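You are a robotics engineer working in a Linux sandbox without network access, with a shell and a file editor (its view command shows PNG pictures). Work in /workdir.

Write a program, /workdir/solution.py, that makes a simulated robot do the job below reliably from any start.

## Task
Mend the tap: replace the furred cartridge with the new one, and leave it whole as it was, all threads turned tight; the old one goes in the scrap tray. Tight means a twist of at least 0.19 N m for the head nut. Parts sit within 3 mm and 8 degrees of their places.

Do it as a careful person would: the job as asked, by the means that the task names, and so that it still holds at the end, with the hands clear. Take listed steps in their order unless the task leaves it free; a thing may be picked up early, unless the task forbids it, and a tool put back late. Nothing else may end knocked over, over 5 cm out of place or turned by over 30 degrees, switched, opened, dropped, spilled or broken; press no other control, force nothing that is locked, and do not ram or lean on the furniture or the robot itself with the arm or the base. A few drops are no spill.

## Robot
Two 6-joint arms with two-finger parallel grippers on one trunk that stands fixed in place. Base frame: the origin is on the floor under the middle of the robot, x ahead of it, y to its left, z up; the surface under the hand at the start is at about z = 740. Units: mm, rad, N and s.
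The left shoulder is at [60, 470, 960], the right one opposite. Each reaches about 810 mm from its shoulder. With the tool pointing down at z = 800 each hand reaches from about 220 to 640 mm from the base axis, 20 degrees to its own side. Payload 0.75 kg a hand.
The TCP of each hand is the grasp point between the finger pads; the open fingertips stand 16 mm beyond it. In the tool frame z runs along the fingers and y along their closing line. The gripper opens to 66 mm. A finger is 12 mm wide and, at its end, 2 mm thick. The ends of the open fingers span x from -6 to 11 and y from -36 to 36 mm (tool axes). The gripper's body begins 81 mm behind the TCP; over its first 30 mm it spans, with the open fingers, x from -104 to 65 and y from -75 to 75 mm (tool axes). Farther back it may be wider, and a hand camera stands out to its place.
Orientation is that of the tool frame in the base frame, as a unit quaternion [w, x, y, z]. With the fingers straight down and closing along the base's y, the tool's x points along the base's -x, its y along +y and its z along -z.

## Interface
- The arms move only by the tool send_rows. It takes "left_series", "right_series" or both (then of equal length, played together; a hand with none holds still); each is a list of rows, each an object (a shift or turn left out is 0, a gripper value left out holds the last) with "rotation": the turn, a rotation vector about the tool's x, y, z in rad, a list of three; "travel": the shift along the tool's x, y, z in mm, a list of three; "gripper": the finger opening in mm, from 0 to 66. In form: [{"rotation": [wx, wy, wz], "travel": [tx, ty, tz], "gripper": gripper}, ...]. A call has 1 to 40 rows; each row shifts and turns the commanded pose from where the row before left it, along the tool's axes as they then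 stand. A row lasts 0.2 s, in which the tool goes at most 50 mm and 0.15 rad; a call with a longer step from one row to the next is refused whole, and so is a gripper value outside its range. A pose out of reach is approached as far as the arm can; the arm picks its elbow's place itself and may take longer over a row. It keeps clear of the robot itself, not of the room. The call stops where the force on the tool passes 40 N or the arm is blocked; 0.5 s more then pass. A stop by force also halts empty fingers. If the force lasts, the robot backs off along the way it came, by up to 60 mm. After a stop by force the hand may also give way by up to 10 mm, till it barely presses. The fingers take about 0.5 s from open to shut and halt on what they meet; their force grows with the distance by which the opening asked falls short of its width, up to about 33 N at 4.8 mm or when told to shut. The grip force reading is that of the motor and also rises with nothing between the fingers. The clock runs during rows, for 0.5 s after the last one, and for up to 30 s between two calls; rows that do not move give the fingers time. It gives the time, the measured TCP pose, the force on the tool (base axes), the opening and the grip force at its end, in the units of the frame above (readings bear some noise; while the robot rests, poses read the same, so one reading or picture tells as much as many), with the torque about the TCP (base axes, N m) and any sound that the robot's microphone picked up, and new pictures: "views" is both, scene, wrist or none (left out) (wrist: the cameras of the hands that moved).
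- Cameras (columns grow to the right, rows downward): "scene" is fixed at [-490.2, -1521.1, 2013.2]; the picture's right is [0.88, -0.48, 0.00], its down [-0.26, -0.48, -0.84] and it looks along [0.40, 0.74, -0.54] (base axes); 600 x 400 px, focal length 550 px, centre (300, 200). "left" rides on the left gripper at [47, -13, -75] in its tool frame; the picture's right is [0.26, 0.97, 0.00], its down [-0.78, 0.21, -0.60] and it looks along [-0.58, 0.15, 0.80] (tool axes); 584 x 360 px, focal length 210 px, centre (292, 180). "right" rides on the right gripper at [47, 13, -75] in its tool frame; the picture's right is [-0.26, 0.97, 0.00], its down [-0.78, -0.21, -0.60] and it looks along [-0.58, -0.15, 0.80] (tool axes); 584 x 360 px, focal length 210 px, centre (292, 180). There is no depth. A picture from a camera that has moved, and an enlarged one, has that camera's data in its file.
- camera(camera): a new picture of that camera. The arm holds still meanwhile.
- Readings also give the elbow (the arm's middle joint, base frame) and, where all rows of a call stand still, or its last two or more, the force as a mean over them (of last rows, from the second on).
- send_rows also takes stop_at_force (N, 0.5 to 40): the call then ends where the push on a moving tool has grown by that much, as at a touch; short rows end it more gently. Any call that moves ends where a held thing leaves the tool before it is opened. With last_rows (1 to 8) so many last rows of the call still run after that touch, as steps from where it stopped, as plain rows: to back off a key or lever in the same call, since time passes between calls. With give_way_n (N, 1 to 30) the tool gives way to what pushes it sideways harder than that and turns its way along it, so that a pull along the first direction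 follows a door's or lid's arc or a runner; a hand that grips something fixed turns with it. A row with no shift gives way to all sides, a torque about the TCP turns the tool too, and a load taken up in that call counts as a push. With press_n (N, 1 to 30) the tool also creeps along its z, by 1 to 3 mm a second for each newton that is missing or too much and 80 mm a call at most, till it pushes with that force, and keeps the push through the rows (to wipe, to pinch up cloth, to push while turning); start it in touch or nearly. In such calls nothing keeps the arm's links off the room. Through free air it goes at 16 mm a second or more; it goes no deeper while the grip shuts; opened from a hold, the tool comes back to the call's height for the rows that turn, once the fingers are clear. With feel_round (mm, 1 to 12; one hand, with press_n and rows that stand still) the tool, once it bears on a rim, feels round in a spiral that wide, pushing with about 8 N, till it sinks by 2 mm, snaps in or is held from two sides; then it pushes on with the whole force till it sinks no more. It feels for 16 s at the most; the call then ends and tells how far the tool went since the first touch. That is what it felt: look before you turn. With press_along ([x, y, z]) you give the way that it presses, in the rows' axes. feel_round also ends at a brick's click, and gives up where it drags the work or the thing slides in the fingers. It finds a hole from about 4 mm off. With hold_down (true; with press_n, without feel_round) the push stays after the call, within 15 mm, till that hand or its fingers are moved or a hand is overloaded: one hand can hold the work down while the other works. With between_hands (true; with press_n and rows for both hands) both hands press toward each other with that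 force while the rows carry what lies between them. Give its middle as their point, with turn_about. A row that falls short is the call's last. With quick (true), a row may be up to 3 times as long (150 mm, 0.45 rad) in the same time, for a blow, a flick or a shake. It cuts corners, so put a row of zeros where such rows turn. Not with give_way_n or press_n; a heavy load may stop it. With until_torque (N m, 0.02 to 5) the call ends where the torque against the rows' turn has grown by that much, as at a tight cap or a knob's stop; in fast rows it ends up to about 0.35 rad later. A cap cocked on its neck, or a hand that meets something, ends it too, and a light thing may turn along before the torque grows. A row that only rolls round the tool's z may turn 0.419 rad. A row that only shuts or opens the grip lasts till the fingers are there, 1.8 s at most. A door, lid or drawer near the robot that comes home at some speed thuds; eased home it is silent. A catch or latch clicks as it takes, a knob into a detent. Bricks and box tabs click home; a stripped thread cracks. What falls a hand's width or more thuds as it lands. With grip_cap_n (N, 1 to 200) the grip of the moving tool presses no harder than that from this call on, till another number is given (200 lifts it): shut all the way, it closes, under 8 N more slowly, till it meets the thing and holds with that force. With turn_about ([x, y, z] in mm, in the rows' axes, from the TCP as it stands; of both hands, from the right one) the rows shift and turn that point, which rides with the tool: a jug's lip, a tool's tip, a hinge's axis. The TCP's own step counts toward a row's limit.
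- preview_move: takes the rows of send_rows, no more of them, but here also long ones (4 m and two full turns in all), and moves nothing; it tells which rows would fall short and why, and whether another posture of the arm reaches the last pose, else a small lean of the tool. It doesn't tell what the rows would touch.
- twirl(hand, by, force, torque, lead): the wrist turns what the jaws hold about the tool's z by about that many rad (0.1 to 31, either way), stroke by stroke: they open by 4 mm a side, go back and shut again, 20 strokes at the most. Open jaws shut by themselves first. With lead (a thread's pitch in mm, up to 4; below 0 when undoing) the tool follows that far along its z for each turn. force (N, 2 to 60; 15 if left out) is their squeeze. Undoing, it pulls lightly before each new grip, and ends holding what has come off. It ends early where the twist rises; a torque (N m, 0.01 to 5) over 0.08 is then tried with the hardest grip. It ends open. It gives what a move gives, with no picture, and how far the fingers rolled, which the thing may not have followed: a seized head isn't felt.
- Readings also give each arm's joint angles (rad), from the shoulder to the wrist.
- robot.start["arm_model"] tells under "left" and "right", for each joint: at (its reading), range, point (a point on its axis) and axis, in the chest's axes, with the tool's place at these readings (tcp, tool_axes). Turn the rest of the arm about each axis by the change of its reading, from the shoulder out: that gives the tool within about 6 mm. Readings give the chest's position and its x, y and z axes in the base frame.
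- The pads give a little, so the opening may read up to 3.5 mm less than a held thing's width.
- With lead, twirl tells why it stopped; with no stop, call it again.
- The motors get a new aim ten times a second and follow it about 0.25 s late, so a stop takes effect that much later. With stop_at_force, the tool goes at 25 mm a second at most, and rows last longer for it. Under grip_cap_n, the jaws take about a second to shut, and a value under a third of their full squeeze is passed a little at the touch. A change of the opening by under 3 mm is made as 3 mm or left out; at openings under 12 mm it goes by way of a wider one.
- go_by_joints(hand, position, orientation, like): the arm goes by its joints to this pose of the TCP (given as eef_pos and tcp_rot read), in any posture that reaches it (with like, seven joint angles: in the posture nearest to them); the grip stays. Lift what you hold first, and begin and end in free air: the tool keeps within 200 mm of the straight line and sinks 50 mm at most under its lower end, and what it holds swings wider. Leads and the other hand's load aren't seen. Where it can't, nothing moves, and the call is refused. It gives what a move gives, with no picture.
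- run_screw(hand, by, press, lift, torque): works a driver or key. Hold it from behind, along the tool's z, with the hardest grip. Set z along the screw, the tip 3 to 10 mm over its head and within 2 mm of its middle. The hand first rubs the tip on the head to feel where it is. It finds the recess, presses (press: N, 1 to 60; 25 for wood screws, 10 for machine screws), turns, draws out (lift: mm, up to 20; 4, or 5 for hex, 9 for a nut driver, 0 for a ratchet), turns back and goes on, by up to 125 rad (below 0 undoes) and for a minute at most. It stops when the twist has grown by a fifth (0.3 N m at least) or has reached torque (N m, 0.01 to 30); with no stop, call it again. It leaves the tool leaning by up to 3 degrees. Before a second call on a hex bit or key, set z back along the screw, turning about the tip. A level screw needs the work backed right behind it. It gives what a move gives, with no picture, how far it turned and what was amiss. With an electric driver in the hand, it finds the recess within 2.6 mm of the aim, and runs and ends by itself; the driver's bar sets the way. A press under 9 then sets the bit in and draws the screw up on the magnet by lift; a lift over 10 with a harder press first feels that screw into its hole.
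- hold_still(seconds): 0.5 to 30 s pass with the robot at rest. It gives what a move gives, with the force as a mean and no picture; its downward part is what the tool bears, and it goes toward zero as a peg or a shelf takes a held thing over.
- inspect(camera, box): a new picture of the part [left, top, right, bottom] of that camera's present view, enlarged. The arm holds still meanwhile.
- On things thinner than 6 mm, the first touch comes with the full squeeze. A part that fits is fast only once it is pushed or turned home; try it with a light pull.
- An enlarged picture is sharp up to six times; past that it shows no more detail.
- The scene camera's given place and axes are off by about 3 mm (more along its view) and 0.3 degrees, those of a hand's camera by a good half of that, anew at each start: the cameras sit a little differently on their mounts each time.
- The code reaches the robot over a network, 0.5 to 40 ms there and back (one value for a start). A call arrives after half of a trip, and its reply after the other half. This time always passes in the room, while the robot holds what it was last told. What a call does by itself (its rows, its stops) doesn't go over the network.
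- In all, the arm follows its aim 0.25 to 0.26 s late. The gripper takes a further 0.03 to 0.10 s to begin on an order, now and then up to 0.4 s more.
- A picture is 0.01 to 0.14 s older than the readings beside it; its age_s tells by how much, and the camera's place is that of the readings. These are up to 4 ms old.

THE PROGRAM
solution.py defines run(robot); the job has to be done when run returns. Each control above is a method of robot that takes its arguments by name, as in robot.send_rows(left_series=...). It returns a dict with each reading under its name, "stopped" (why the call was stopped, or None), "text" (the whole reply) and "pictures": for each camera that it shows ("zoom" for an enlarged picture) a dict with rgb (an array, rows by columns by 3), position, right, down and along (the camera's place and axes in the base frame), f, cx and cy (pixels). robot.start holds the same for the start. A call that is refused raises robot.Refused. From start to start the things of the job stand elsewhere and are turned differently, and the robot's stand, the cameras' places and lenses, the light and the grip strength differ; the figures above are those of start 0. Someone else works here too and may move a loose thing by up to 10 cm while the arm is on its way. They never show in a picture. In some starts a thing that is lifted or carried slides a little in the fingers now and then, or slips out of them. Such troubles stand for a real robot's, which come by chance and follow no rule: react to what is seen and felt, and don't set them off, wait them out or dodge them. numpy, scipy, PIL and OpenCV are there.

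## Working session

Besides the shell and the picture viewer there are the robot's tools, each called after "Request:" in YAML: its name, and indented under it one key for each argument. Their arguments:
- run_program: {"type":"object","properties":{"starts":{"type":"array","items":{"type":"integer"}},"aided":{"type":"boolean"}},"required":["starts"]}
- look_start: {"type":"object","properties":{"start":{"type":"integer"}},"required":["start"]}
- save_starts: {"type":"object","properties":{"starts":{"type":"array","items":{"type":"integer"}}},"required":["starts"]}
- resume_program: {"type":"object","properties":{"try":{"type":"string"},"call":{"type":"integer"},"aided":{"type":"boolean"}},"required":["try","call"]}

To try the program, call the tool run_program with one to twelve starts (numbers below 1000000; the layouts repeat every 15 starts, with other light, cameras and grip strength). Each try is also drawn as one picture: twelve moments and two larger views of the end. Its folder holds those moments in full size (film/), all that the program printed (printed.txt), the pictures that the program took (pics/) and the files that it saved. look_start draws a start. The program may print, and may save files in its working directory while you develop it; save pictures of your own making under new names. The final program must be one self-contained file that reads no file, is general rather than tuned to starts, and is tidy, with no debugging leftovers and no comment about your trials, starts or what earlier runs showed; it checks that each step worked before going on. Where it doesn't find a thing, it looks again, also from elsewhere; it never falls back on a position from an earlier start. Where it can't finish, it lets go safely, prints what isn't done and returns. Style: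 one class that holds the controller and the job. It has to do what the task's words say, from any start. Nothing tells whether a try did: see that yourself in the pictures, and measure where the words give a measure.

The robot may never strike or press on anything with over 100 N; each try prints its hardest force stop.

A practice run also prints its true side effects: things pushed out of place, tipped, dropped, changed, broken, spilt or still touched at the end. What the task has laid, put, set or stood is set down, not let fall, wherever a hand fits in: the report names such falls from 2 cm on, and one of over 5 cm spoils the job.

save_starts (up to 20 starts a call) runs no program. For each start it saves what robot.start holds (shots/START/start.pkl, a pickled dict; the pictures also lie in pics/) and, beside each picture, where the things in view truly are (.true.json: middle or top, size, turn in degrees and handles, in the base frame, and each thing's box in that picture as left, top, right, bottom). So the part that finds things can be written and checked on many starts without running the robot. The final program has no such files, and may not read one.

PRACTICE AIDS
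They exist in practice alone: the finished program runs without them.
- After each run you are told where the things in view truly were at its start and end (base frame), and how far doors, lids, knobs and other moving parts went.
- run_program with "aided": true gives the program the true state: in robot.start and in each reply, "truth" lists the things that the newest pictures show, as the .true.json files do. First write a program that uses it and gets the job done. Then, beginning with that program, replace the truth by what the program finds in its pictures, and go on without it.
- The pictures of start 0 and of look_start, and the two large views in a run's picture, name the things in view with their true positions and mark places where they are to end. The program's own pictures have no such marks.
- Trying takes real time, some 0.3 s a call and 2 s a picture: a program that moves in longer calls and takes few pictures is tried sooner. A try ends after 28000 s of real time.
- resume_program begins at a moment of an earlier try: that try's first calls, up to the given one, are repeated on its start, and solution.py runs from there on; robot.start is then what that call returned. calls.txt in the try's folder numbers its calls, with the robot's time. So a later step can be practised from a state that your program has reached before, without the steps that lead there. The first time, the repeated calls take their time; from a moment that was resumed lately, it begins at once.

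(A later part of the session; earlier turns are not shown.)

View /tmp/m1.png

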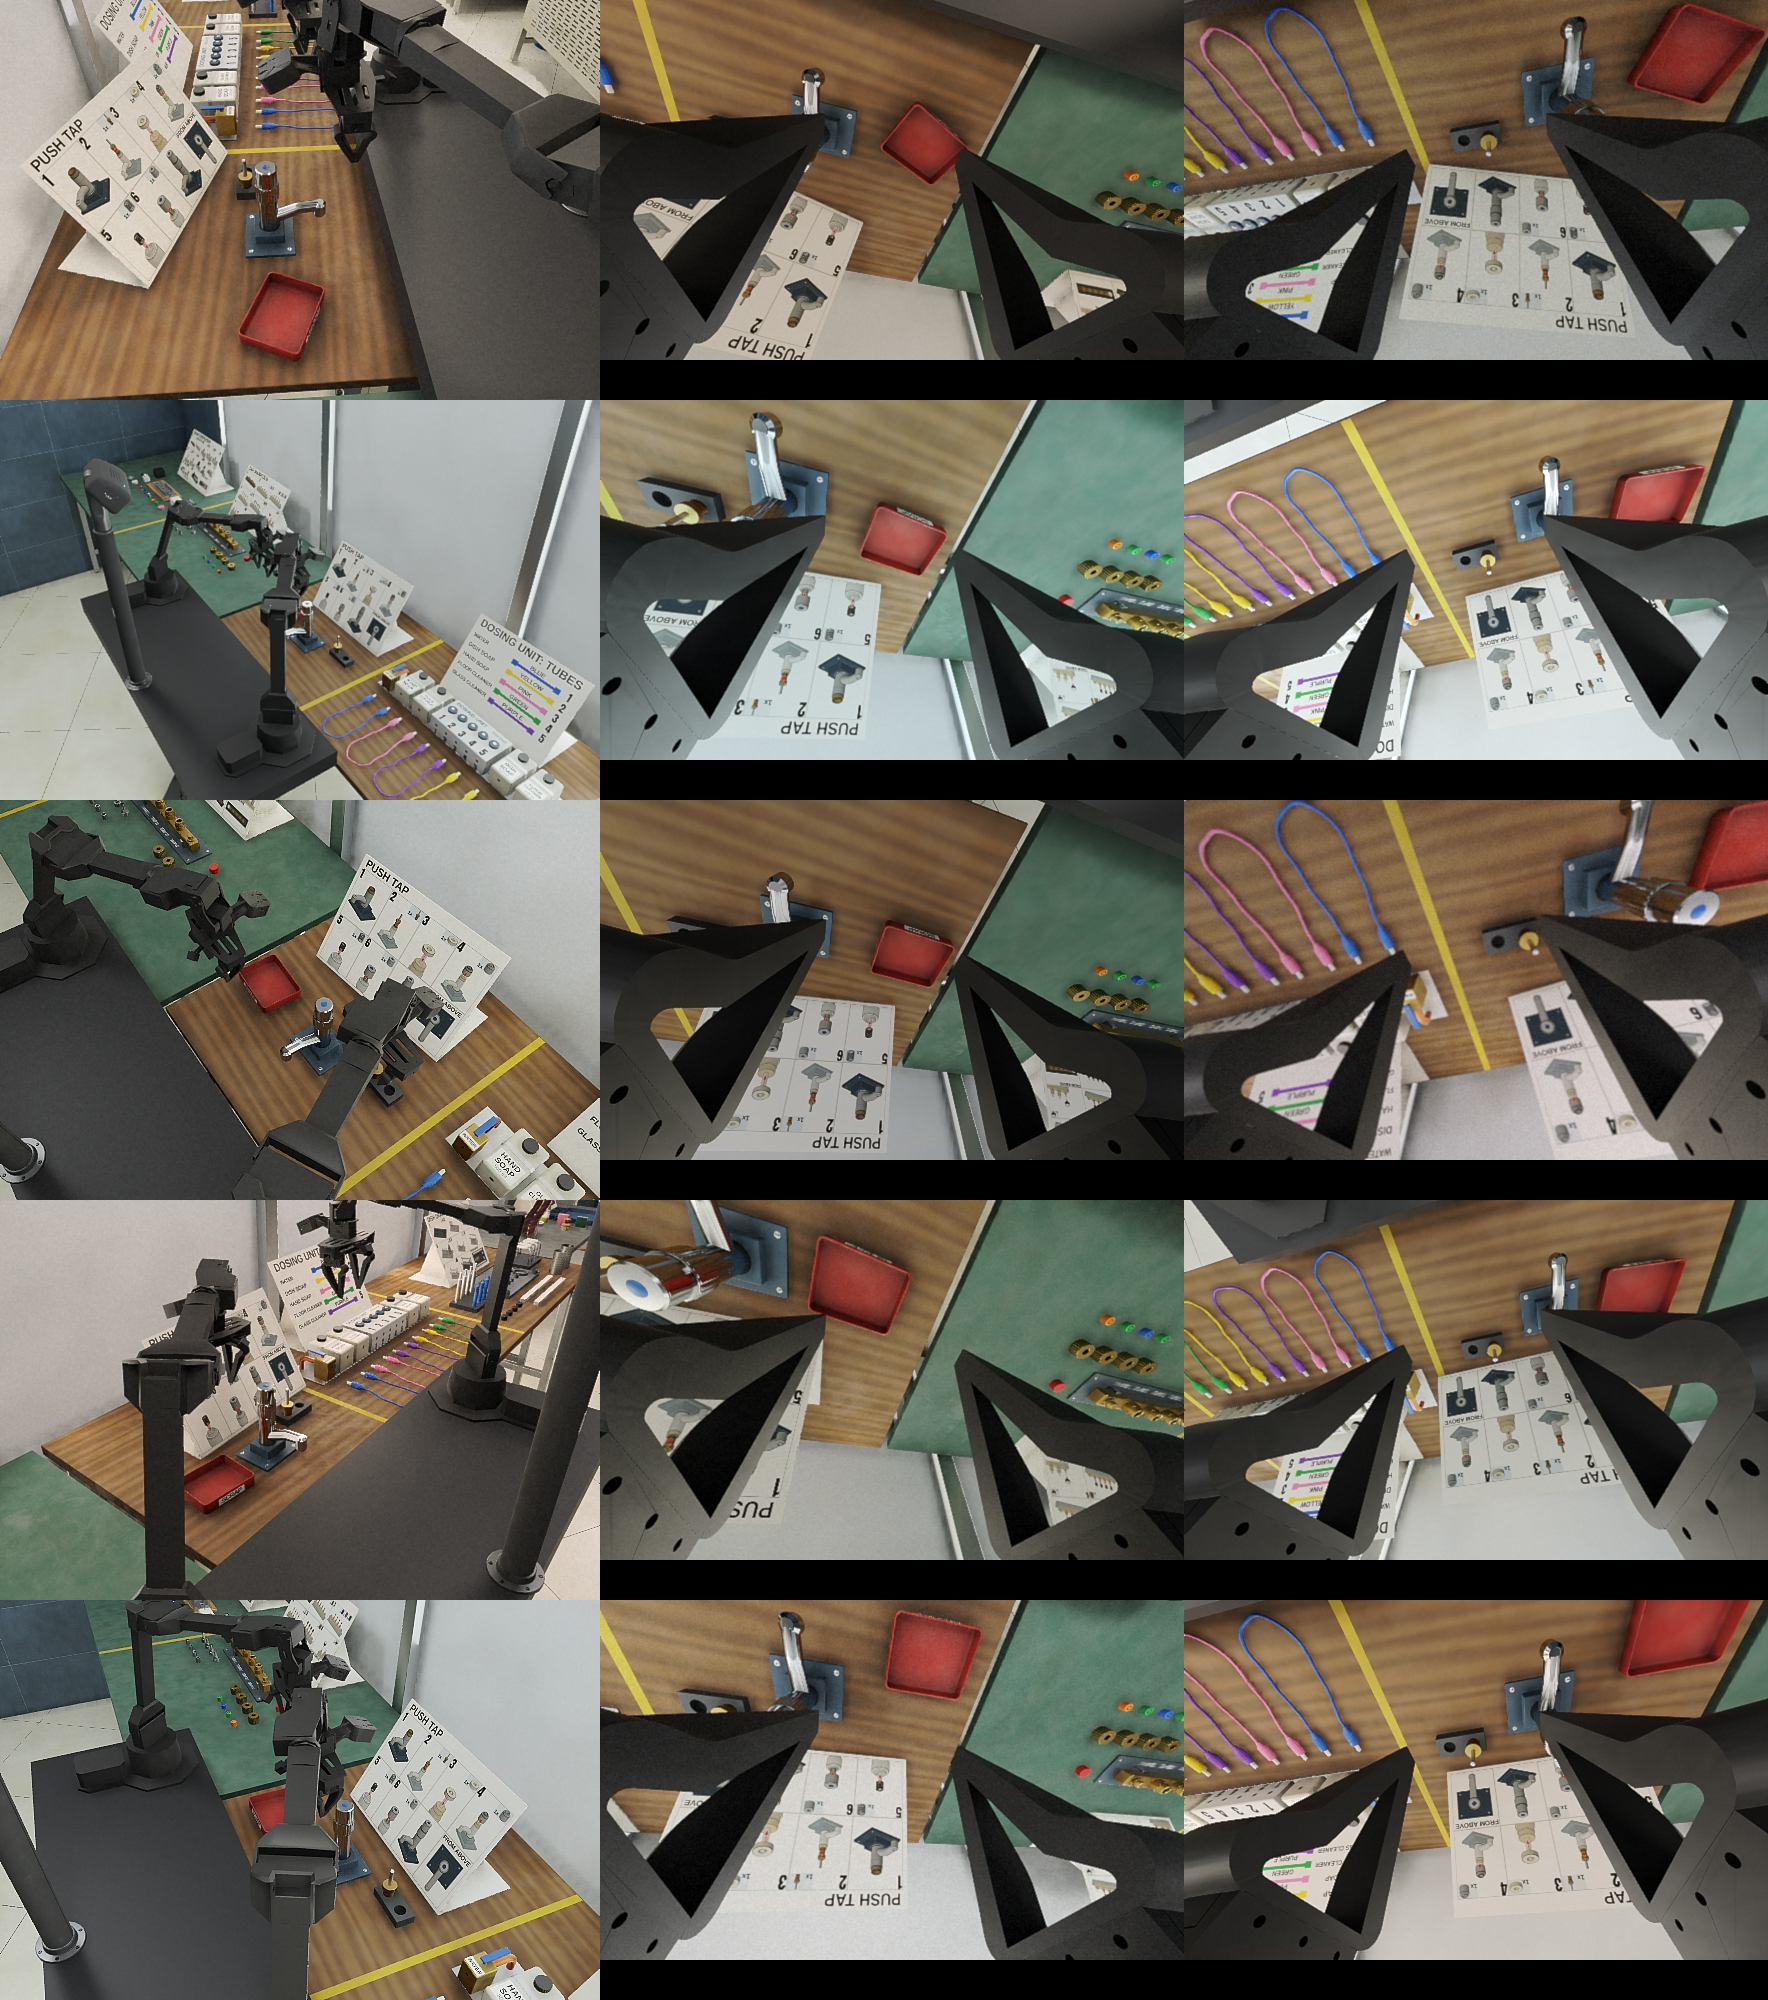

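View /tmp/m2.png

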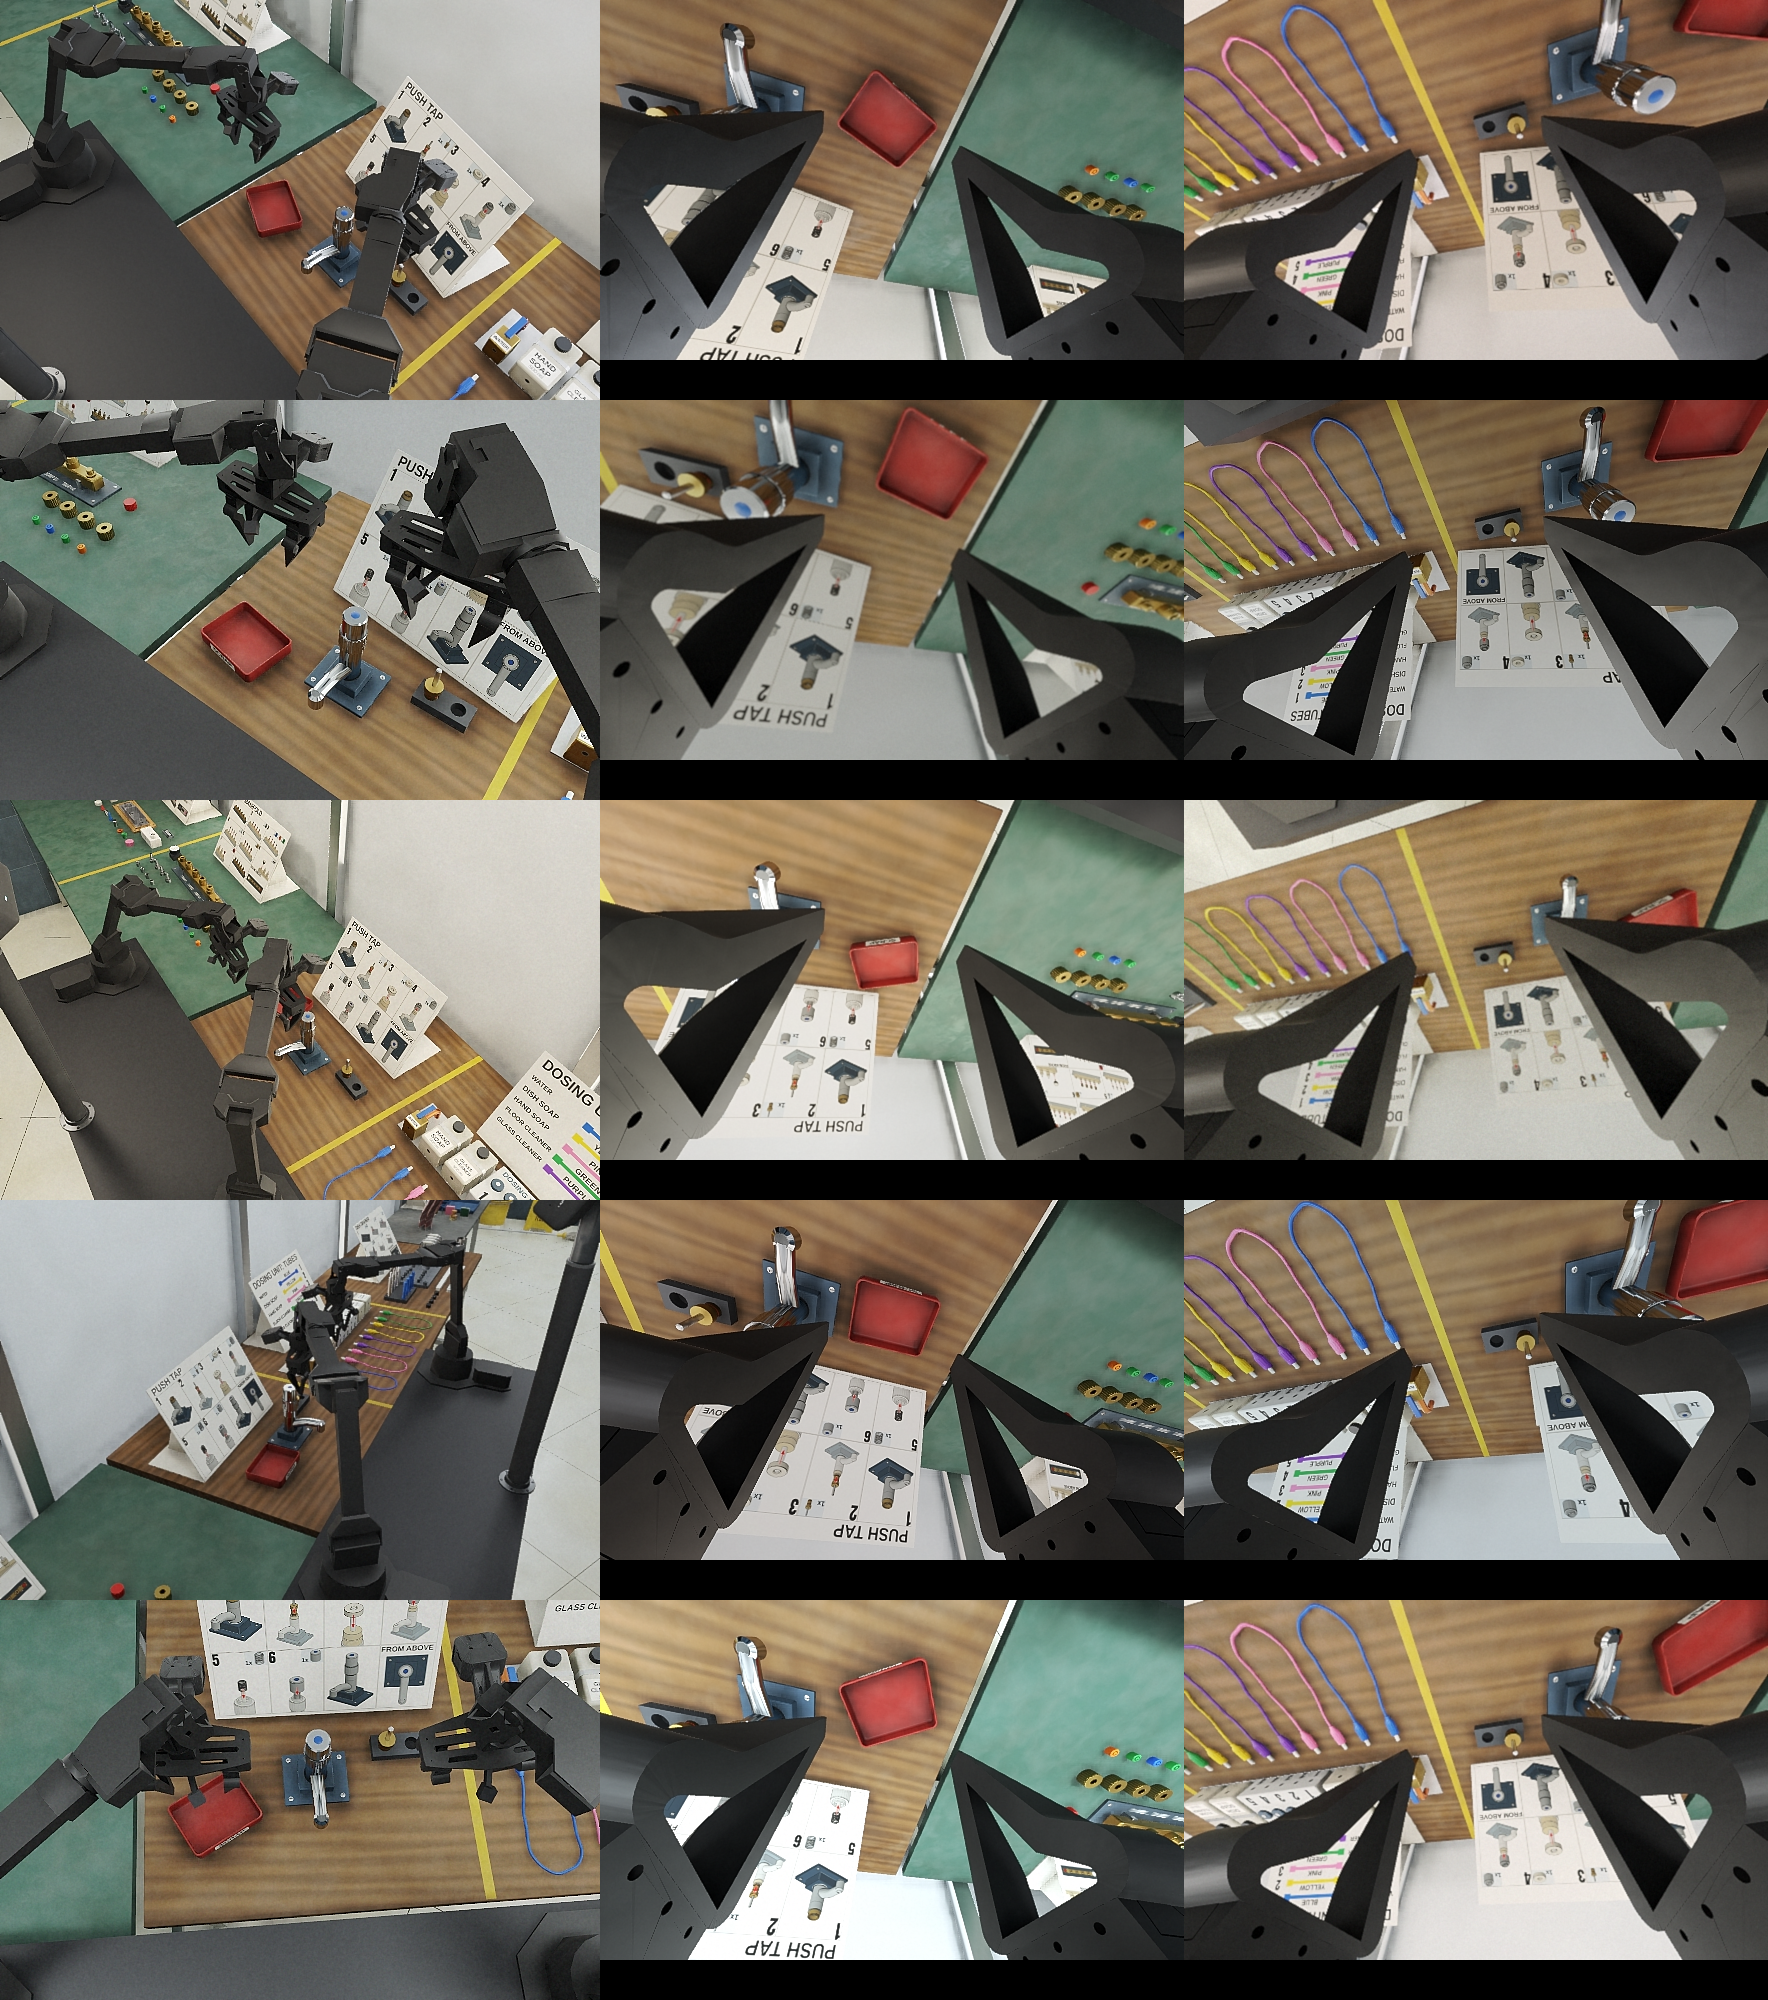

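```bash
cd /workdir; cat > solution.py <<'E'
import numpy as np
def run(robot):
    print(dir(robot))
    for box in ([270,40,400,170],[380,70,520,210],[260,130,380,240],[330,170,480,300],[190,170,330,330],[310,260,400,360],[235,180,295,240]):
        r=robot.inspect(camera='scene',box=box)
        z=r['pictures']['zoom']
        print({k:(v.shape if k=='rgb' else v) for k,v in z.items()})
    print(r['text'])
    print(r.keys())
E
```

```text
(no output)
```

Request:
run_program:
  starts: [1]
  aided: true

```text
start 1: the program ran to its end; ended at 0 s after 7 calls; force stops 0; side effects: none; picture: runs/002_start1/film.png
truly, at the start (base frame, mm): new cartridge middle [496.0, -175.0, 789.0], turned -90.0 degrees; head nut middle [446.0, -40.0, 871.0], turned -90.0 degrees; push cap middle [446.0, -40.0, 904.0], turned -90.0 degrees; scrap top [401.0, 134.0, 744.0], turned -57.0 degrees; scrap tray middle [401.0, 134.0, 755.0], turned -57.0 degrees; leaflet middle [690.0, -10.0, 873.0], turned -84.0 degrees; blue connector middle [448.0, -424.0, 748.0], turned -90.0 degrees; blue tube middle [320.0, -460.0, 743.0]
truly, at the end (base frame, mm): new cartridge middle [496.0, -175.0, 789.0], turned -90.0 degrees; head nut middle [446.0, -40.0, 871.0], turned -90.0 degrees; push cap middle [446.0, -40.0, 904.0], turned -90.0 degrees; scrap top [401.0, 134.0, 744.0], turned -57.0 degrees; scrap tray middle [401.0, 134.0, 755.0], turned -57.0 degrees; leaflet middle [690.0, -10.0, 873.0], turned -84.0 degrees; blue connector middle [448.0, -424.0, 748.0], turned -90.0 degrees; blue tube middle [320.0, -460.0, 743.0]
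['Refused', '__class__', '__delattr__', '__dict__', '__dir__', '__doc__', '__eq__', '__firstlineno__', '__format__', '__ge__', '__getattr__', '__getattribute__', '__getstate__', '__gt__', '__hash__', '__init__', '__init_subclass__', '__le__', '__lt__', '__module__', '__ne__', '__new__', '__reduce__', '__reduce_ex__', '__repr__', '__setattr__', '__sizeof__', '__static_attributes__', '__str__', '__subclasshook__', '__weakref__', '_answer', '_n', 'start']
{'position': array([ 108.3, -602.3, 1360.7]), 'right': array([ 0.8138, -0.5811,  0.    ]), 'down': array([-0.3344, -0.4684, -0.8178]), 'along': array([ 0.4752,  0.6656, -0.5755]), 'f': 1690.8, 'cx': 192.3, 'cy': 492.3, 'age_s': 0.073, 'rgb': (400, 600, 3)}
{'position': array([ 108.3, -602.3, 1360.7]), 'right': array([ 0.8138, -0.5811,  0.    ]), 'down': array([-0.3344, -0.4684, -0.8178]), 'along': array([ 0.4752,  0.6656, -0.5755]), 'f': 1570.0, 'cx': -128.6, 'cy': 371.4, 'age_s': 0.083, 'rgb': (400, 600, 3)}
{'position': array([ 108.3, -602.3, 1360.7]), 'right': array([ 0.8138, -0.5811,  0.    ]), 'down': array([-0.3344, -0.4684, -0.8178]), 'along': array([ 0.4752,  0.6656, -0.5755]), 'f': 1998.2, 'cx': 227.3, 'cy': 254.5, 'age_s': 0.093, 'rgb': (400, 600, 3)}
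{'position': array([ 108.3, -602.3, 1360.7]), 'right': array([ 0.8138, -0.5811,  0.    ]), 'down': array([-0.3344, -0.4684, -0.8178]), 'along': array([ 0.4752,  0.6656, -0.5755]), 'f': 1690.8, 'cx': -23.1, 'cy': 92.3, 'age_s': 0.103, 'rgb': (400, 600, 3)}
{'position': array([ 108.3, -602.3, 1360.7]), 'right': array([ 0.8138, -0.5811,  0.    ]), 'down': array([-0.3344, -0.4684, -0.8178]), 'along': array([ 0.4752,  0.6656, -0.5755]), 'f': 1373.7, 'cx': 400.0, 'cy': 75.0, 'age_s': 0.056, 'rgb': (400, 600, 3)}
{'position': array([ 108.3, -602.3, 1360.7]), 'right': array([ 0.8138, -0.5811,  0.    ]), 'down': array([-0.3344, -0.4684, -0.8178]), 'along': array([ 0.4752,  0.6656, -0.5755]), 'f': 2198.0, 'cx': 80.0, 'cy': -240.0, 'age_s': 0.066, 'rgb': (400, 600, 3)}
{'position': array([ 108.3, -602.3, 1360.7]), 'right': array([ 0.8138, -0.5811,  0.    ]), 'down': array([-0.3344, -0.4684, -0.8178]), 'along': array([ 0.4752,  0.6656, -0.5755]), 'f': 3663.3, 'cx': 533.3, 'cy': 133.3, 'age_s': 0.076, 'rgb': (400, 600, 3)}
6.67 times; it has an f, cx and cy of its own
dict_keys(['stopped', 'text', '6.67 times; it has an f, cx and cy of its own', 'truth', 'pictures'])
```

```bash
cd /workdir; ls -R runs/002_start1; cat runs/002_start1/calls.txt; cat > /workdir/mont.py <<'E'
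import sys
from PIL import Image, ImageDraw
def mont(out, files, cols=3, scale=1.0):
    ims=[Image.open(f).convert('RGB') for f in files]
    w=int(max(i.width for i in ims)*scale); h=int(max(i.height for i in ims)*scale)
    rows=(len(ims)+cols-1)//cols
    W=Image.new('RGB',(w*cols,h*rows))
    for k,(i,f) in enumerate(zip(ims,files)):
        if scale!=1: i=i.resize((int(i.width*scale),int(i.height*scale)),Image.LANCZOS)
        d=ImageDraw.Draw(i); d.rectangle([0,0,150,12],fill=(0,0,0)); d.text((2,0),f.split('/')[-1][:24],fill=(255,255,0))
        W.paste(i,(w*(k%cols),h*(k//cols)))
    W.save(out)
if __name__=='__main__':
    mont(sys.argv[1], sys.argv[4:], int(sys.argv[2]), float(sys.argv[3]))
E
python3 mont.py /tmp/a.png 3 1 runs/002_start1/pics/*zoom*.png
```

```text
runs/002_start1:
calls.txt
film
film.png
pics
printed.txt
solution.py

runs/002_start1/film:
00_0s.png
01_0s.png
02_0s.png
03_0s.png
04_0s.png
05_0s.png
06_0s.png
07_0s.png
08_0s.png
09_0s.png
10_0s.png
11_0s.png

runs/002_start1/pics:
000_left.json
000_left.png
000_right.json
000_right.png
000_scene.json
000_scene.png
001_zoom.json
001_zoom.png
002_zoom.json
002_zoom.png
003_zoom.json
003_zoom.png
004_zoom.json
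004_zoom.png
005_zoom.json
005_zoom.png
006_zoom.json
006_zoom.png
007_zoom.json
007_zoom.png
1 0.0 s inspect
2 0.0 s inspect
3 0.1 s inspect
4 0.1 s inspect
5 0.1 s inspect
6 0.1 s inspect
7 0.1 s inspect
```

View /tmp/a.png

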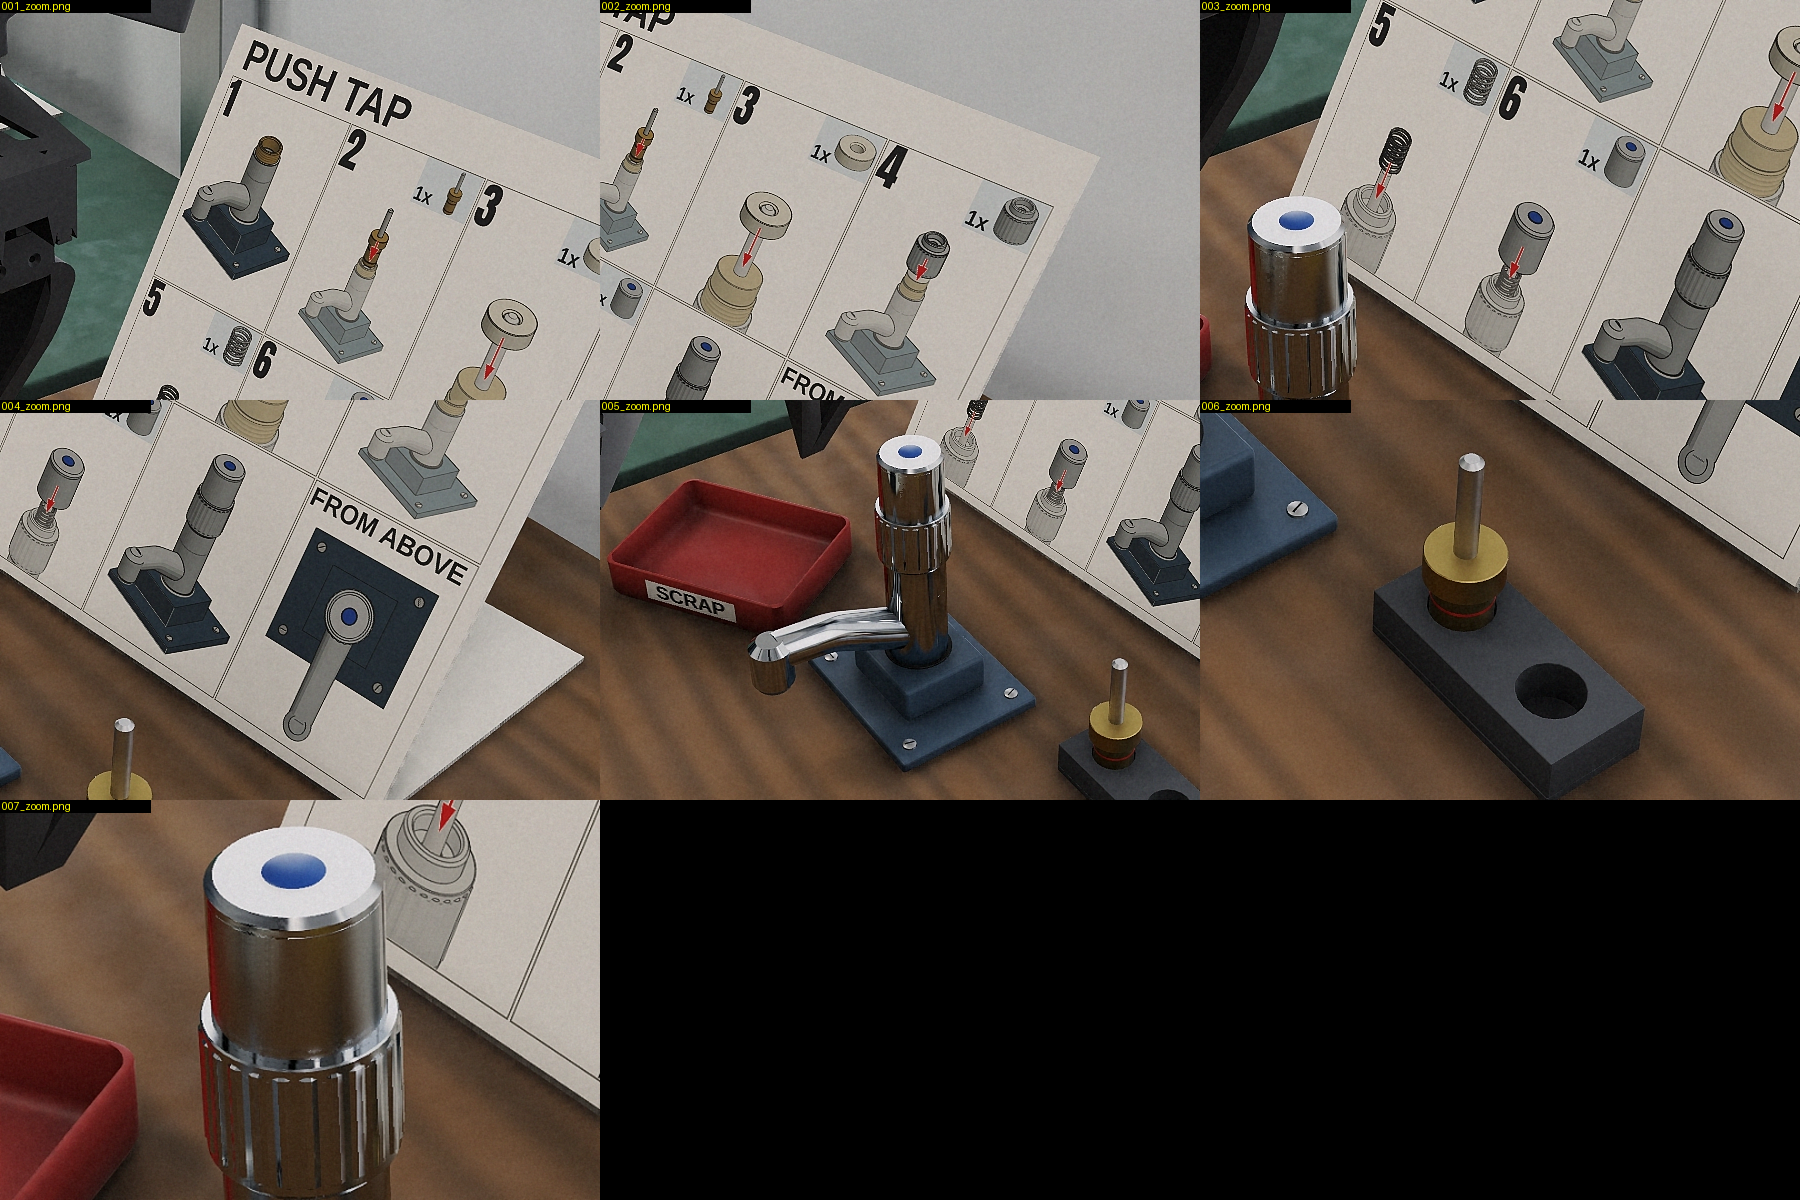

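```bash
cd /workdir; cat > dev.py <<'E'
import numpy as np, pickle, time, os
from scipy.spatial.transform import Rotation as Rot
def q2R(q): return Rot.from_quat([q[1],q[2],q[3],q[0]]).as_matrix()
DOWN=np.diag([-1.,1.,-1.])
def Rz(a): return Rot.from_rotvec([0,0,a]).as_matrix()
class Dev:
    def __init__(s,robot):
        s.r=robot; s.last=dict(robot.start); s.log=[]
    def upd(s,name,r,**kw):
        s.last.update({k:v for k,v in r.items()})
        s.log.append(dict(name=name,r=r,**kw)); return r
    def pose(s,h): return np.array(s.last[h+'_eef_pos']), q2R(s.last[h+'_tcp_rot'])
    def show(s,h,tag=''):
        p,R=s.pose(h); L=s.last
        print(f"{tag:12s} t={L['time']:.1f} {h[0]} p={p} rv={np.degrees(Rot.from_matrix(R@DOWN.T).as_rotvec()).round(2)} F={L[h+'_wrist_force']} T={L[h+'_torque']} gap={L[h+'_finger_gap']} ff={L[h+'_finger_force']} {L['stopped']}")
    def rows(s,h,rows,**kw):
        return s.upd('rows',s.r.send_rows(**{h+'_series':rows},**kw))
    def rel(s,h,d,rv=(0,0,0),step=25,astep=0.12,g=None,tail=0,**kw):
        """shift d and turn rv in base axes, from the read pose"""
        p,R=s.pose(h); d=np.array(d,float); rv=np.array(rv,float)
        n=max(1,int(np.ceil(max(np.linalg.norm(d)/step,np.linalg.norm(rv)/astep))))
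        rows=[]
        for i in range(n):
            row=dict(travel=(R.T@d/n).tolist(),rotation=(R.T@rv/n).tolist())
            if g is not None: row['gripper']=g
            rows.append(row); R=Rot.from_rotvec(rv/n).as_matrix()@R
        rows+=[{} for _ in range(tail)]
        return s.rows(h,rows,**kw)
    def goto(s,h,p1,R1=DOWN,**kw):
        p,R=s.pose(h)
        return s.rel(h,np.array(p1)-p,Rot.from_matrix(R1@R.T).as_rotvec(),**kw)
    def cam(s,c): return s.upd('cam',s.r.camera(camera=c),state={k:v for k,v in s.last.items() if k!='pictures'})['pictures'][c]
    def zoom(s,c,box): return s.upd('zoom',s.r.inspect(camera=c,box=[int(b) for b in box]),cam=c,box=box,state={k:v for k,v in s.last.items() if k!='pictures'})['pictures']['zoom']
    def save(s,n='log.pkl'): pickle.dump(s.log,open(n,'wb'))
def project(c,P):
    d=np.asarray(P,float)-c['position']
    z=d@c['along']
    return np.stack([c['cx']+c['f']*(d@c['right'])/z, c['cy']+c['f']*(d@c['down'])/z],-1)
E
cat > solution.py <<'E'
import sys,os; sys.path.insert(0,'/workdir')
from dev import *
def run(robot):
    print(os.getcwd())
    d=Dev(robot); h='right'
    print(robot.start['truth'])
    d.show(h,'start')
    for i in range(2):
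        r=d.rows(h,[{}]); d.show(h,'zero')
    print(r['text']); print(r.keys())
    d.rel('left',[-40,150,0]); d.show('left')
    tap=np.array([446,-40,0.])
    for z in (1050,1000,960):
        d.goto(h,tap+[0,0,z]); d.show(h,'go')
        d.rows(h,[{},{}]); d.show(h,'zero')
        d.goto(h,tap+[0,0,z]); d.show(h,'go')
        c=d.cam(h)
        u=project(c,tap+[0,0,750]); print(u)
        d.zoom(h,[u[0]-97,u[1]-60,u[0]+97,u[1]+60])
        d.zoom('scene',[170,80,400,330])
    for k in range(6):
        d.rel(h,[1,0,0]); d.show(h,'+x')
    for k in range(6):
        d.rel(h,[-1,0,0]); d.show(h,'-x')
    for k in range(6):
        d.rel(h,[0,1,0]); d.show(h,'+y')
    for k in range(6):
        d.rel(h,[0,0,1]); d.show(h,'+z')
    for k in range(6):
        d.rel(h,[0,0,-1]); d.show(h,'-z')
    d.save()
E
```

```text
(no output)
```

Request:
run_program:
  starts: [1]
  aided: true

```text
start 1: the program ran to its end; ended at 34 s after 51 calls; force stops 0; side effects: none; picture: runs/003_start1/film.png
truly, at the start (base frame, mm): new cartridge middle [496.0, -175.0, 789.0], turned -90.0 degrees; head nut middle [446.0, -40.0, 871.0], turned -90.0 degrees; push cap middle [446.0, -40.0, 904.0], turned -90.0 degrees; scrap top [401.0, 134.0, 744.0], turned -57.0 degrees; scrap tray middle [401.0, 134.0, 755.0], turned -57.0 degrees; leaflet middle [690.0, -10.0, 873.0], turned -84.0 degrees; blue connector middle [448.0, -424.0, 748.0], turned -90.0 degrees; blue tube middle [320.0, -460.0, 743.0]
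truly, at the end (base frame, mm): new cartridge middle [496.0, -175.0, 789.0], turned -90.0 degrees; head nut middle [446.0, -40.0, 871.0], turned -90.0 degrees; push cap middle [446.0, -40.0, 904.0], turned -90.0 degrees; scrap top [401.0, 134.0, 744.0], turned -57.0 degrees; scrap tray middle [401.0, 134.0, 755.0], turned -57.0 degrees; leaflet middle [690.0, -10.0, 873.0], turned -84.0 degrees; blue connector middle [448.0, -424.0, 748.0], turned -90.0 degrees
2, 0.05, 0.04] gap=66.0 ff=0.1 None
-x           t=20.8 r p=[439.2 -50.6 957.2] rv=[-1.03  0.92  0.11] F=[10.9, 12.9, 2.3] T=[-0.08, 0.04, 0.03] gap=66.0 ff=0.1 None
+y           t=21.6 r p=[438.7 -50.9 957.4] rv=[-1.26  1.03  0.11] F=[-2.0, -2.9, -3.8] T=[0.03, -0.11, 0.05] gap=66.0 ff=0.0 None
+y           t=22.3 r p=[438.6 -50.9 957.7] rv=[-1.26  1.03  0.11] F=[-2.0, -1.7, -3.4] T=[0.04, -0.11, 0.07] gap=66.0 ff=0.0 None
+y           t=23.0 r p=[439.4 -50.3 962.8] rv=[-0.92  0.69  0.  ] F=[-3.7, -5.6, -2.3] T=[-0.01, -0.06, 0.09] gap=66.0 ff=0.0 None
+y           t=23.9 r p=[438.6 -49.  969.2] rv=[-0.46  0.23  0.11] F=[-5.7, -7.6, 0.0] T=[0.03, -0.05, 0.07] gap=66.0 ff=0.0 None
+y           t=24.6 r p=[438.7 -48.8 969.2] rv=[-0.46  0.23  0.11] F=[-4.7, -6.9, -0.6] T=[0.03, -0.08, 0.06] gap=66.0 ff=0.0 None
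+y           t=25.3 r p=[438.3 -47.6 968. ] rv=[-0.34  0.11  0.11] F=[2.6, 2.1, 2.4] T=[-0.1, 0.06, 0.07] gap=66.0 ff=0.0 None
+z           t=26.0 r p=[438.3 -47.5 967.9] rv=[-0.34  0.23  0.11] F=[2.0, 2.2, 1.2] T=[-0.03, 0.06, 0.07] gap=66.0 ff=0.1 None
+z           t=26.7 r p=[438.2 -47.5 967.8] rv=[-0.34  0.23  0.11] F=[2.6, 2.3, 0.8] T=[-0.08, 0.04, 0.06] gap=66.0 ff=0.0 None
+z           t=27.4 r p=[437.8 -48.1 967.6] rv=[-0.46  0.34  0.11] F=[-3.7, -5.0, -1.3] T=[0.06, -0.07, 0.07] gap=66.0 ff=0.2 None
+z           t=28.2 r p=[437.4 -48.2 971. ] rv=[-0.46  0.23  0.11] F=[-4.7, -7.0, -0.7] T=[0.06, -0.03, 0.08] gap=66.0 ff=0.0 None
+z           t=28.9 r p=[437.3 -48.3 971.4] rv=[-0.46  0.23  0.11] F=[-3.5, -5.3, -0.5] T=[0.0, -0.06, 0.06] gap=66.0 ff=0.1 None
+z           t=29.6 r p=[436.9 -48.7 972.1] rv=[-0.46  0.34  0.11] F=[-4.4, -4.6, 0.4] T=[0.03, -0.1, 0.07] gap=66.0 ff=0.1 None
-z           t=30.3 r p=[437.1 -48.2 973.1] rv=[-0.46  0.23  0.11] F=[-2.7, -3.8, 1.0] T=[-0.02, -0.02, 0.05] gap=66.0 ff=0.1 None
-z           t=31.0 r p=[438.  -47.4 968.8] rv=[-0.46  0.34  0.11] F=[2.1, 1.2, 0.1] T=[-0.12, 0.04, 0.07] gap=66.0 ff=0.0 None
-z           t=31.7 r p=[437.8 -47.3 958.7] rv=[-1.03  0.92  0.11] F=[5.1, 4.2, -2.1] T=[-0.09, 0.04, 0.09] gap=66.0 ff=0.0 None
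-z           t=32.4 r p=[437.9 -47.2 956.7] rv=[-1.15  0.92  0.11] F=[7.2, 7.8, -0.8] T=[-0.06, 0.07, 0.05] gap=66.0 ff=0.0 None
-z           t=33.1 r p=[437.6 -47.3 954.8] rv=[-1.15  1.03  0.11] F=[10.4, 10.2, 0.2] T=[-0.12, 0.0, 0.07] gap=66.0 ff=0.1 None
-z           t=33.9 r p=[437.5 -47.5 954.3] rv=[-1.15  0.92  0.11] F=[11.4, 12.5, 0.8] T=[-0.1, 0.03, 0.04] gap=66.0 ff=0.1 None
```

```bash
cd /workdir; ls runs/003_start1; cat runs/003_start1/printed.txt | cut -c1-400 | head -70; python3 mont.py /tmp/a.png 3 1 runs/003_start1/pics/0[0-9][1-9]*.png
```

```text
calls.txt
film
film.png
log.pkl
pics
printed.txt
solution.py
/workdir/runs/003_start1
[{'name': 'new cartridge', 'centre': [496.0, -175.0, 789.0], 'size': [31.0, 31.0, 91.0], 'yaw': -90.0, 'tilt': 0, 'foot_top_z': [744.0, 835.0]}, {'name': 'head nut', 'centre': [446.0, -40.0, 871.0], 'size': [44.0, 42.0, 43.0], 'yaw': -90.0, 'tilt': 0, 'foot_top_z': [850.0, 893.0]}, {'name': 'push cap', 'centre': [446.0, -40.0, 904.0], 'size': [39.0, 39.0, 37.0], 'yaw': -90.0, 'tilt': 0, 'foot_top_
start        t=0.0 r p=[ 310.2 -169.6 1078.3] rv=[-0.92  0.69  0.23] F=[-0.2, -0.2, 0.5] T=[0.02, 0.03, 0.02] gap=66.0 ff=0.1 None
zero         t=0.8 r p=[ 309.9 -169.9 1078.3] rv=[-1.03  0.8   0.23] F=[0.4, 1.0, 0.7] T=[-0.13, 0.01, -0.03] gap=66.0 ff=0.1 None
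zero         t=1.5 r p=[ 310.  -169.9 1078.3] rv=[-1.03  0.8   0.23] F=[-0.1, 1.1, 0.5] T=[-0.11, 0.01, -0.02] gap=66.0 ff=0.1 None
time: 1.5
left_eef_pos: [334.2, 117.9, 1039.5]
left_tcp_rot: [-0.005, 0.002, 1.0, 0.008]
left_wrist_force: [1.8, -3.8, 2.0]
left_mean force: [2.39, -3.46, 2.43]
left_torque: [0.1, 0.05, 0.0]
left_finger_gap: 66.0
left_finger_force: 0.0
left_joint angles: [0.909, 0.319, 0.0, 1.208, 0.0, 1.634, 0.906]
left_elbow: [152.1, 351.0, 1226.1]
right_eef_pos: [310.0, -169.9, 1078.3]
right_tcp_rot: [-0.007, -0.002, 1.0, -0.009]
right_wrist_force: [-0.1, 1.1, 0.5]
right_mean force: [-0.19, 0.24, 0.1]
right_torque: [-0.11, 0.01, -0.02]
right_finger_gap: 66.0
right_finger_force: 0.1
right_joint angles: [0.876, 0.124, 0.0, 1.354, 0.0, 1.684, 0.871]
right_elbow: [121.9, -396.0, 1250.0]
right joints allow a turn about the tool's z of: [2.094, -3.84]
chest position: [0.1, 0.1, 960.1]
chest axes: [[1.0, 0.0, 0.0], [0.0, 1.0, 0.0], [0.0, 0.0, 1.0]]
dict_keys(['stopped', 'text', 'time', 'left_eef_pos', 'left_tcp_rot', 'left_wrist_force', 'left_mean force', 'left_torque', 'left_finger_gap', 'left_finger_force', 'left_joint angles', 'left_elbow', 'right_eef_pos', 'right_tcp_rot', 'right_wrist_force', 'right_mean force', 'right_torque', 'right_finger_gap', 'right_finger_force', 'right_joint angles', 'right_elbow', "right joints allow a turn abou
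             t=3.4 l p=[ 294.5  265.3 1041. ] rv=[ 0.69  0.69 -0.23] F=[4.4, -4.2, 4.0] T=[0.04, 0.09, 0.11] gap=66.0 ff=0.0 None
go           t=5.1 r p=[ 405.5  -75.8 1058.2] rv=[-0.57  0.57  0.23] F=[-5.5, -5.2, -1.3] T=[-0.05, -0.09, -0.12] gap=66.0 ff=0.0 None
zero         t=6.0 r p=[ 406.2  -75.6 1058.8] rv=[-0.46  0.34  0.23] F=[-4.8, -4.5, -2.0] T=[0.02, -0.05, -0.12] gap=66.0 ff=0.1 None
go           t=6.8 r p=[ 406.7  -74.7 1059. ] rv=[-0.23  0.34  0.23] F=[-3.1, -3.2, 0.1] T=[-0.01, -0.08, -0.15] gap=66.0 ff=0.1 None
[318.16364264  82.58981667]
go           t=7.6 r p=[ 410.4  -71.9 1050.5] rv=[-0.23  0.34  0.34] F=[-2.8, -1.7, 0.9] T=[0.03, -0.09, -0.13] gap=66.0 ff=0.1 None
zero         t=8.5 r p=[ 410.5  -72.  1050.6] rv=[-0.23  0.34  0.34] F=[-1.9, -2.3, 0.9] T=[0.06, -0.08, -0.11] gap=66.0 ff=0.0 None
go           t=9.2 r p=[ 414.9  -68.1 1045. ] rv=[ 0.23 -0.34  0.11] F=[-0.9, -0.9, 2.4] T=[-0.06, 0.09, 0.04] gap=66.0 ff=0.1 None
[312.29978695  78.29566696]
go           t=10.5 r p=[437.6 -48.2 980.7] rv=[ 0.46 -0.57  0.11] F=[0.6, 1.1, 2.8] T=[-0.11, 0.02, -0.11] gap=66.0 ff=0.0 None
zero         t=11.4 r p=[437.1 -48.9 978.4] rv=[ 0.11 -0.34  0.11] F=[0.2, 0.8, 2.7] T=[-0.09, 0.0, -0.11] gap=66.0 ff=0.0 None
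go           t=12.2 r p=[437.6 -48.2 973. ] rv=[-0.11 -0.11  0.11] F=[-2.7, -1.9, 0.9] T=[-0.05, -0.05, -0.13] gap=66.0 ff=0.1 None
[299.70038971  76.45719736]
+x           t=13.0 r p=[437.6 -48.4 970.7] rv=[-0.34  0.23  0.11] F=[-6.6, -6.3, -0.4] T=[0.01, -0.06, -0.11] gap=66.0 ff=0.0 None
+x           t=13.7 r p=[438.4 -47.9 965.4] rv=[-0.57  0.34  0.11] F=[3.9, 3.8, 1.2] T=[-0.13, 0.04, -0.08] gap=66.0 ff=0.1 None
+x           t=14.4 r p=[438.9 -48.8 968.9] rv=[-0.46  0.23  0.11] F=[-5.2, -5.0, -1.2] T=[0.03, -0.12, -0.1] gap=66.0 ff=0.1 None
+x           t=15.1 r p=[439.  -48.9 969. ] rv=[-0.46  0.23  0.11] F=[-5.7, -5.6, -1.0] T=[0.01, -0.06, -0.09] gap=66.0 ff=0.0 None
+x           t=15.9 r p=[439.  -48.8 969.6] rv=[-0.46  0.23  0.11] F=[-5.4, -5.1, -0.5] T=[0.06, -0.12, -0.13] gap=66.0 ff=0.0 None
+x           t=16.6 r p=[440.7 -48.7 961.5] rv=[-0.8   0.46  0.11] F=[3.7, 5.0, -1.0] T=[-0.09, 0.0, -0.1] gap=66.0 ff=0.0 None
-x           t=17.3 r p=[440.  -49.5 966.2] rv=[-0.57  0.34  0.11] F=[-3.3, -3.9, -0.7] T=[0.01, -0.12, -0.08] gap=66.0 ff=0.1 None
-x           t=18.0 r p=[440.5 -49.2 957.6] rv=[-1.03  0.8   0.11] F=[6.3, 6.2, -0.3] T=[-0.08, 0.03, -0.06] gap=66.0 ff=0.0 None
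-x           t=18.7 r p=[440.4 -49.3 956.9] rv=[-1.03  0.92  0.11] F=[7.2, 8.2, -0.6] T=[-0.1, -0.01, -0.04] gap=66.0 ff=0.1 None
-x           t=19.4 r p=[439.9 -50.  956.5] rv=[-1.15  0.92  0.11] F=[9.1, 10.3, 0.7] T=[-0.1, 0.03, -0.01] gap=66.0 ff=0.1 None
-x           t=20.1 r p=[439.2 -50.6 956.9] rv=[-1.15  0.92  0.11] F=[11.7, 13.1, 1.0] T=[-0.12, 0.05, 0.04] gap=66.0 ff=0.1 None
-x           t=20.8 r p=[439.2 -50.6 957.2] rv=[-1.03  0.92  0.11] F=[10.9, 12.9, 2.3] T=[-0.08, 0.04, 0.03] gap=66.0 ff=0.1 None
+y           t=21.6 r p=[438.7 -50.9 957.4] rv=[-1.26  1.03  0.11] F=[-2.0, -2.9, -3.8] T=[0.03, -0.11, 0.05] gap=66.0 ff=0.0 None
+y           t=22.3 r p=[438.6 -50.9 957.7] rv=[-1.26  1.03  0.11] F=[-2.0, -1.7, -3.4] T=[0.04, -0.11, 0.07] gap=66.0 ff=0.0 None
+y           t=23.0 r p=[439.4 -50.3 962.8] rv=[-0.92  0.69  0.  ] F=[-3.7, -5.6, -2.3] T=[-0.01, -0.06, 0.09] gap=66.0 ff=0.0 None
+y           t=23.9 r p=[438.6 -49.  969.2] rv=[-0.46  0.23  0.11] F=[-5.7, -7.6, 0.0] T=[0.03, -0.05, 0.07] gap=66.0 ff=0.0 None
+y           t=24.6 r p=[438.7 -48.8 969.2] rv=[-0.46  0.23  0.11] F=[-4.7, -6.9, -0.6] T=[0.03, -0.08, 0.06] gap=66.0 ff=0.0 None
+y           t=25.3 r p=[438.3 -47.6 968. ] rv=[-0.34  0.11  0.11] F=[2.6, 2.1, 2.4] T=[-0.1, 0.06, 0.07] gap=66.0 ff=0.0 None
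+z           t=26.0 r p=[438.3 -47.5 967.9] rv=[-0.34  0.23  0.11] F=[2.0, 2.2, 1.2] T=[-0.03, 0.06, 0.07] gap=66.0 ff=0.1 None
+z           t=26.7 r p=[438.2 -47.5 967.8] rv=[-0.34  0.23  0.11] F=[2.6, 2.3, 0.8] T=[-0.08, 0.04, 0.06] gap=66.0 ff=0.0 None
+z           t=27.4 r p=[437.8 -48.1 967.6] rv=[-0.46  0.34  0.11] F=[-3.7, -5.0, -1.3] T=[0.06, -0.07, 0.07] gap=66.0 ff=0.2 None
+z           t=28.2 r p=[437.4 -48.2 971. ] rv=[-0.46  0.23  0.11] F=[-4.7, -7.0, -0.7] T=[0.06, -0.03, 0.08] gap=66.0 ff=0.0 None
+z           t=28.9 r p=[437.3 -48.3 971.4] rv=[-0.46  0.23  0.11] F=[-3.5, -5.3, -0.5] T=[0.0, -0.06, 0.06] gap=66.0 ff=0.1 None
+z           t=29.6 r p=[436.9 -48.7 972.1] rv=[-0.46  0.34  0.11] F=[-4.4, -4.6, 0.4] T=[0.03, -0.1, 0.07] gap=66.0 ff=0.1 None
-z           t=30.3 r p=[437.1 -48.2 973.1] rv=[-0.46  0.23  0.11] F=[-2.7, -3.8, 1.0] T=[-0.02, -0.02, 0.05] gap=66.0 ff=0.1 None
-z           t=31.0 r p=[438.  -47.4 968.8] rv=[-0.46  0.34  0.11] F=[2.1, 1.2, 0.1] T=[-0.12, 0.04, 0.07] gap=66.0 ff=0.0 None
-z           t=31.7 r p=[437.8 -47.3 958.7] rv=[-1.03  0.92  0.11] F=[5.1, 4.2, -2.1] T=[-0.09, 0.04, 0.09] gap=66.0 ff=0.0 None
-z           t=32.4 r p=[437.9 -47.2 956.7] rv=[-1.15  0.92  0.11] F=[7.2, 7.8, -0.8] T=[-0.06, 0.07, 0.05] gap=66.0 ff=0.0 None
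-z           t=33.1 r p=[437.6 -47.3 954.8] rv=[-1.15  1.03  0.11] F=[10.4, 10.2, 0.2] T=[-0.12, 0.0, 0.07] gap=66.0 ff=0.1 None
```

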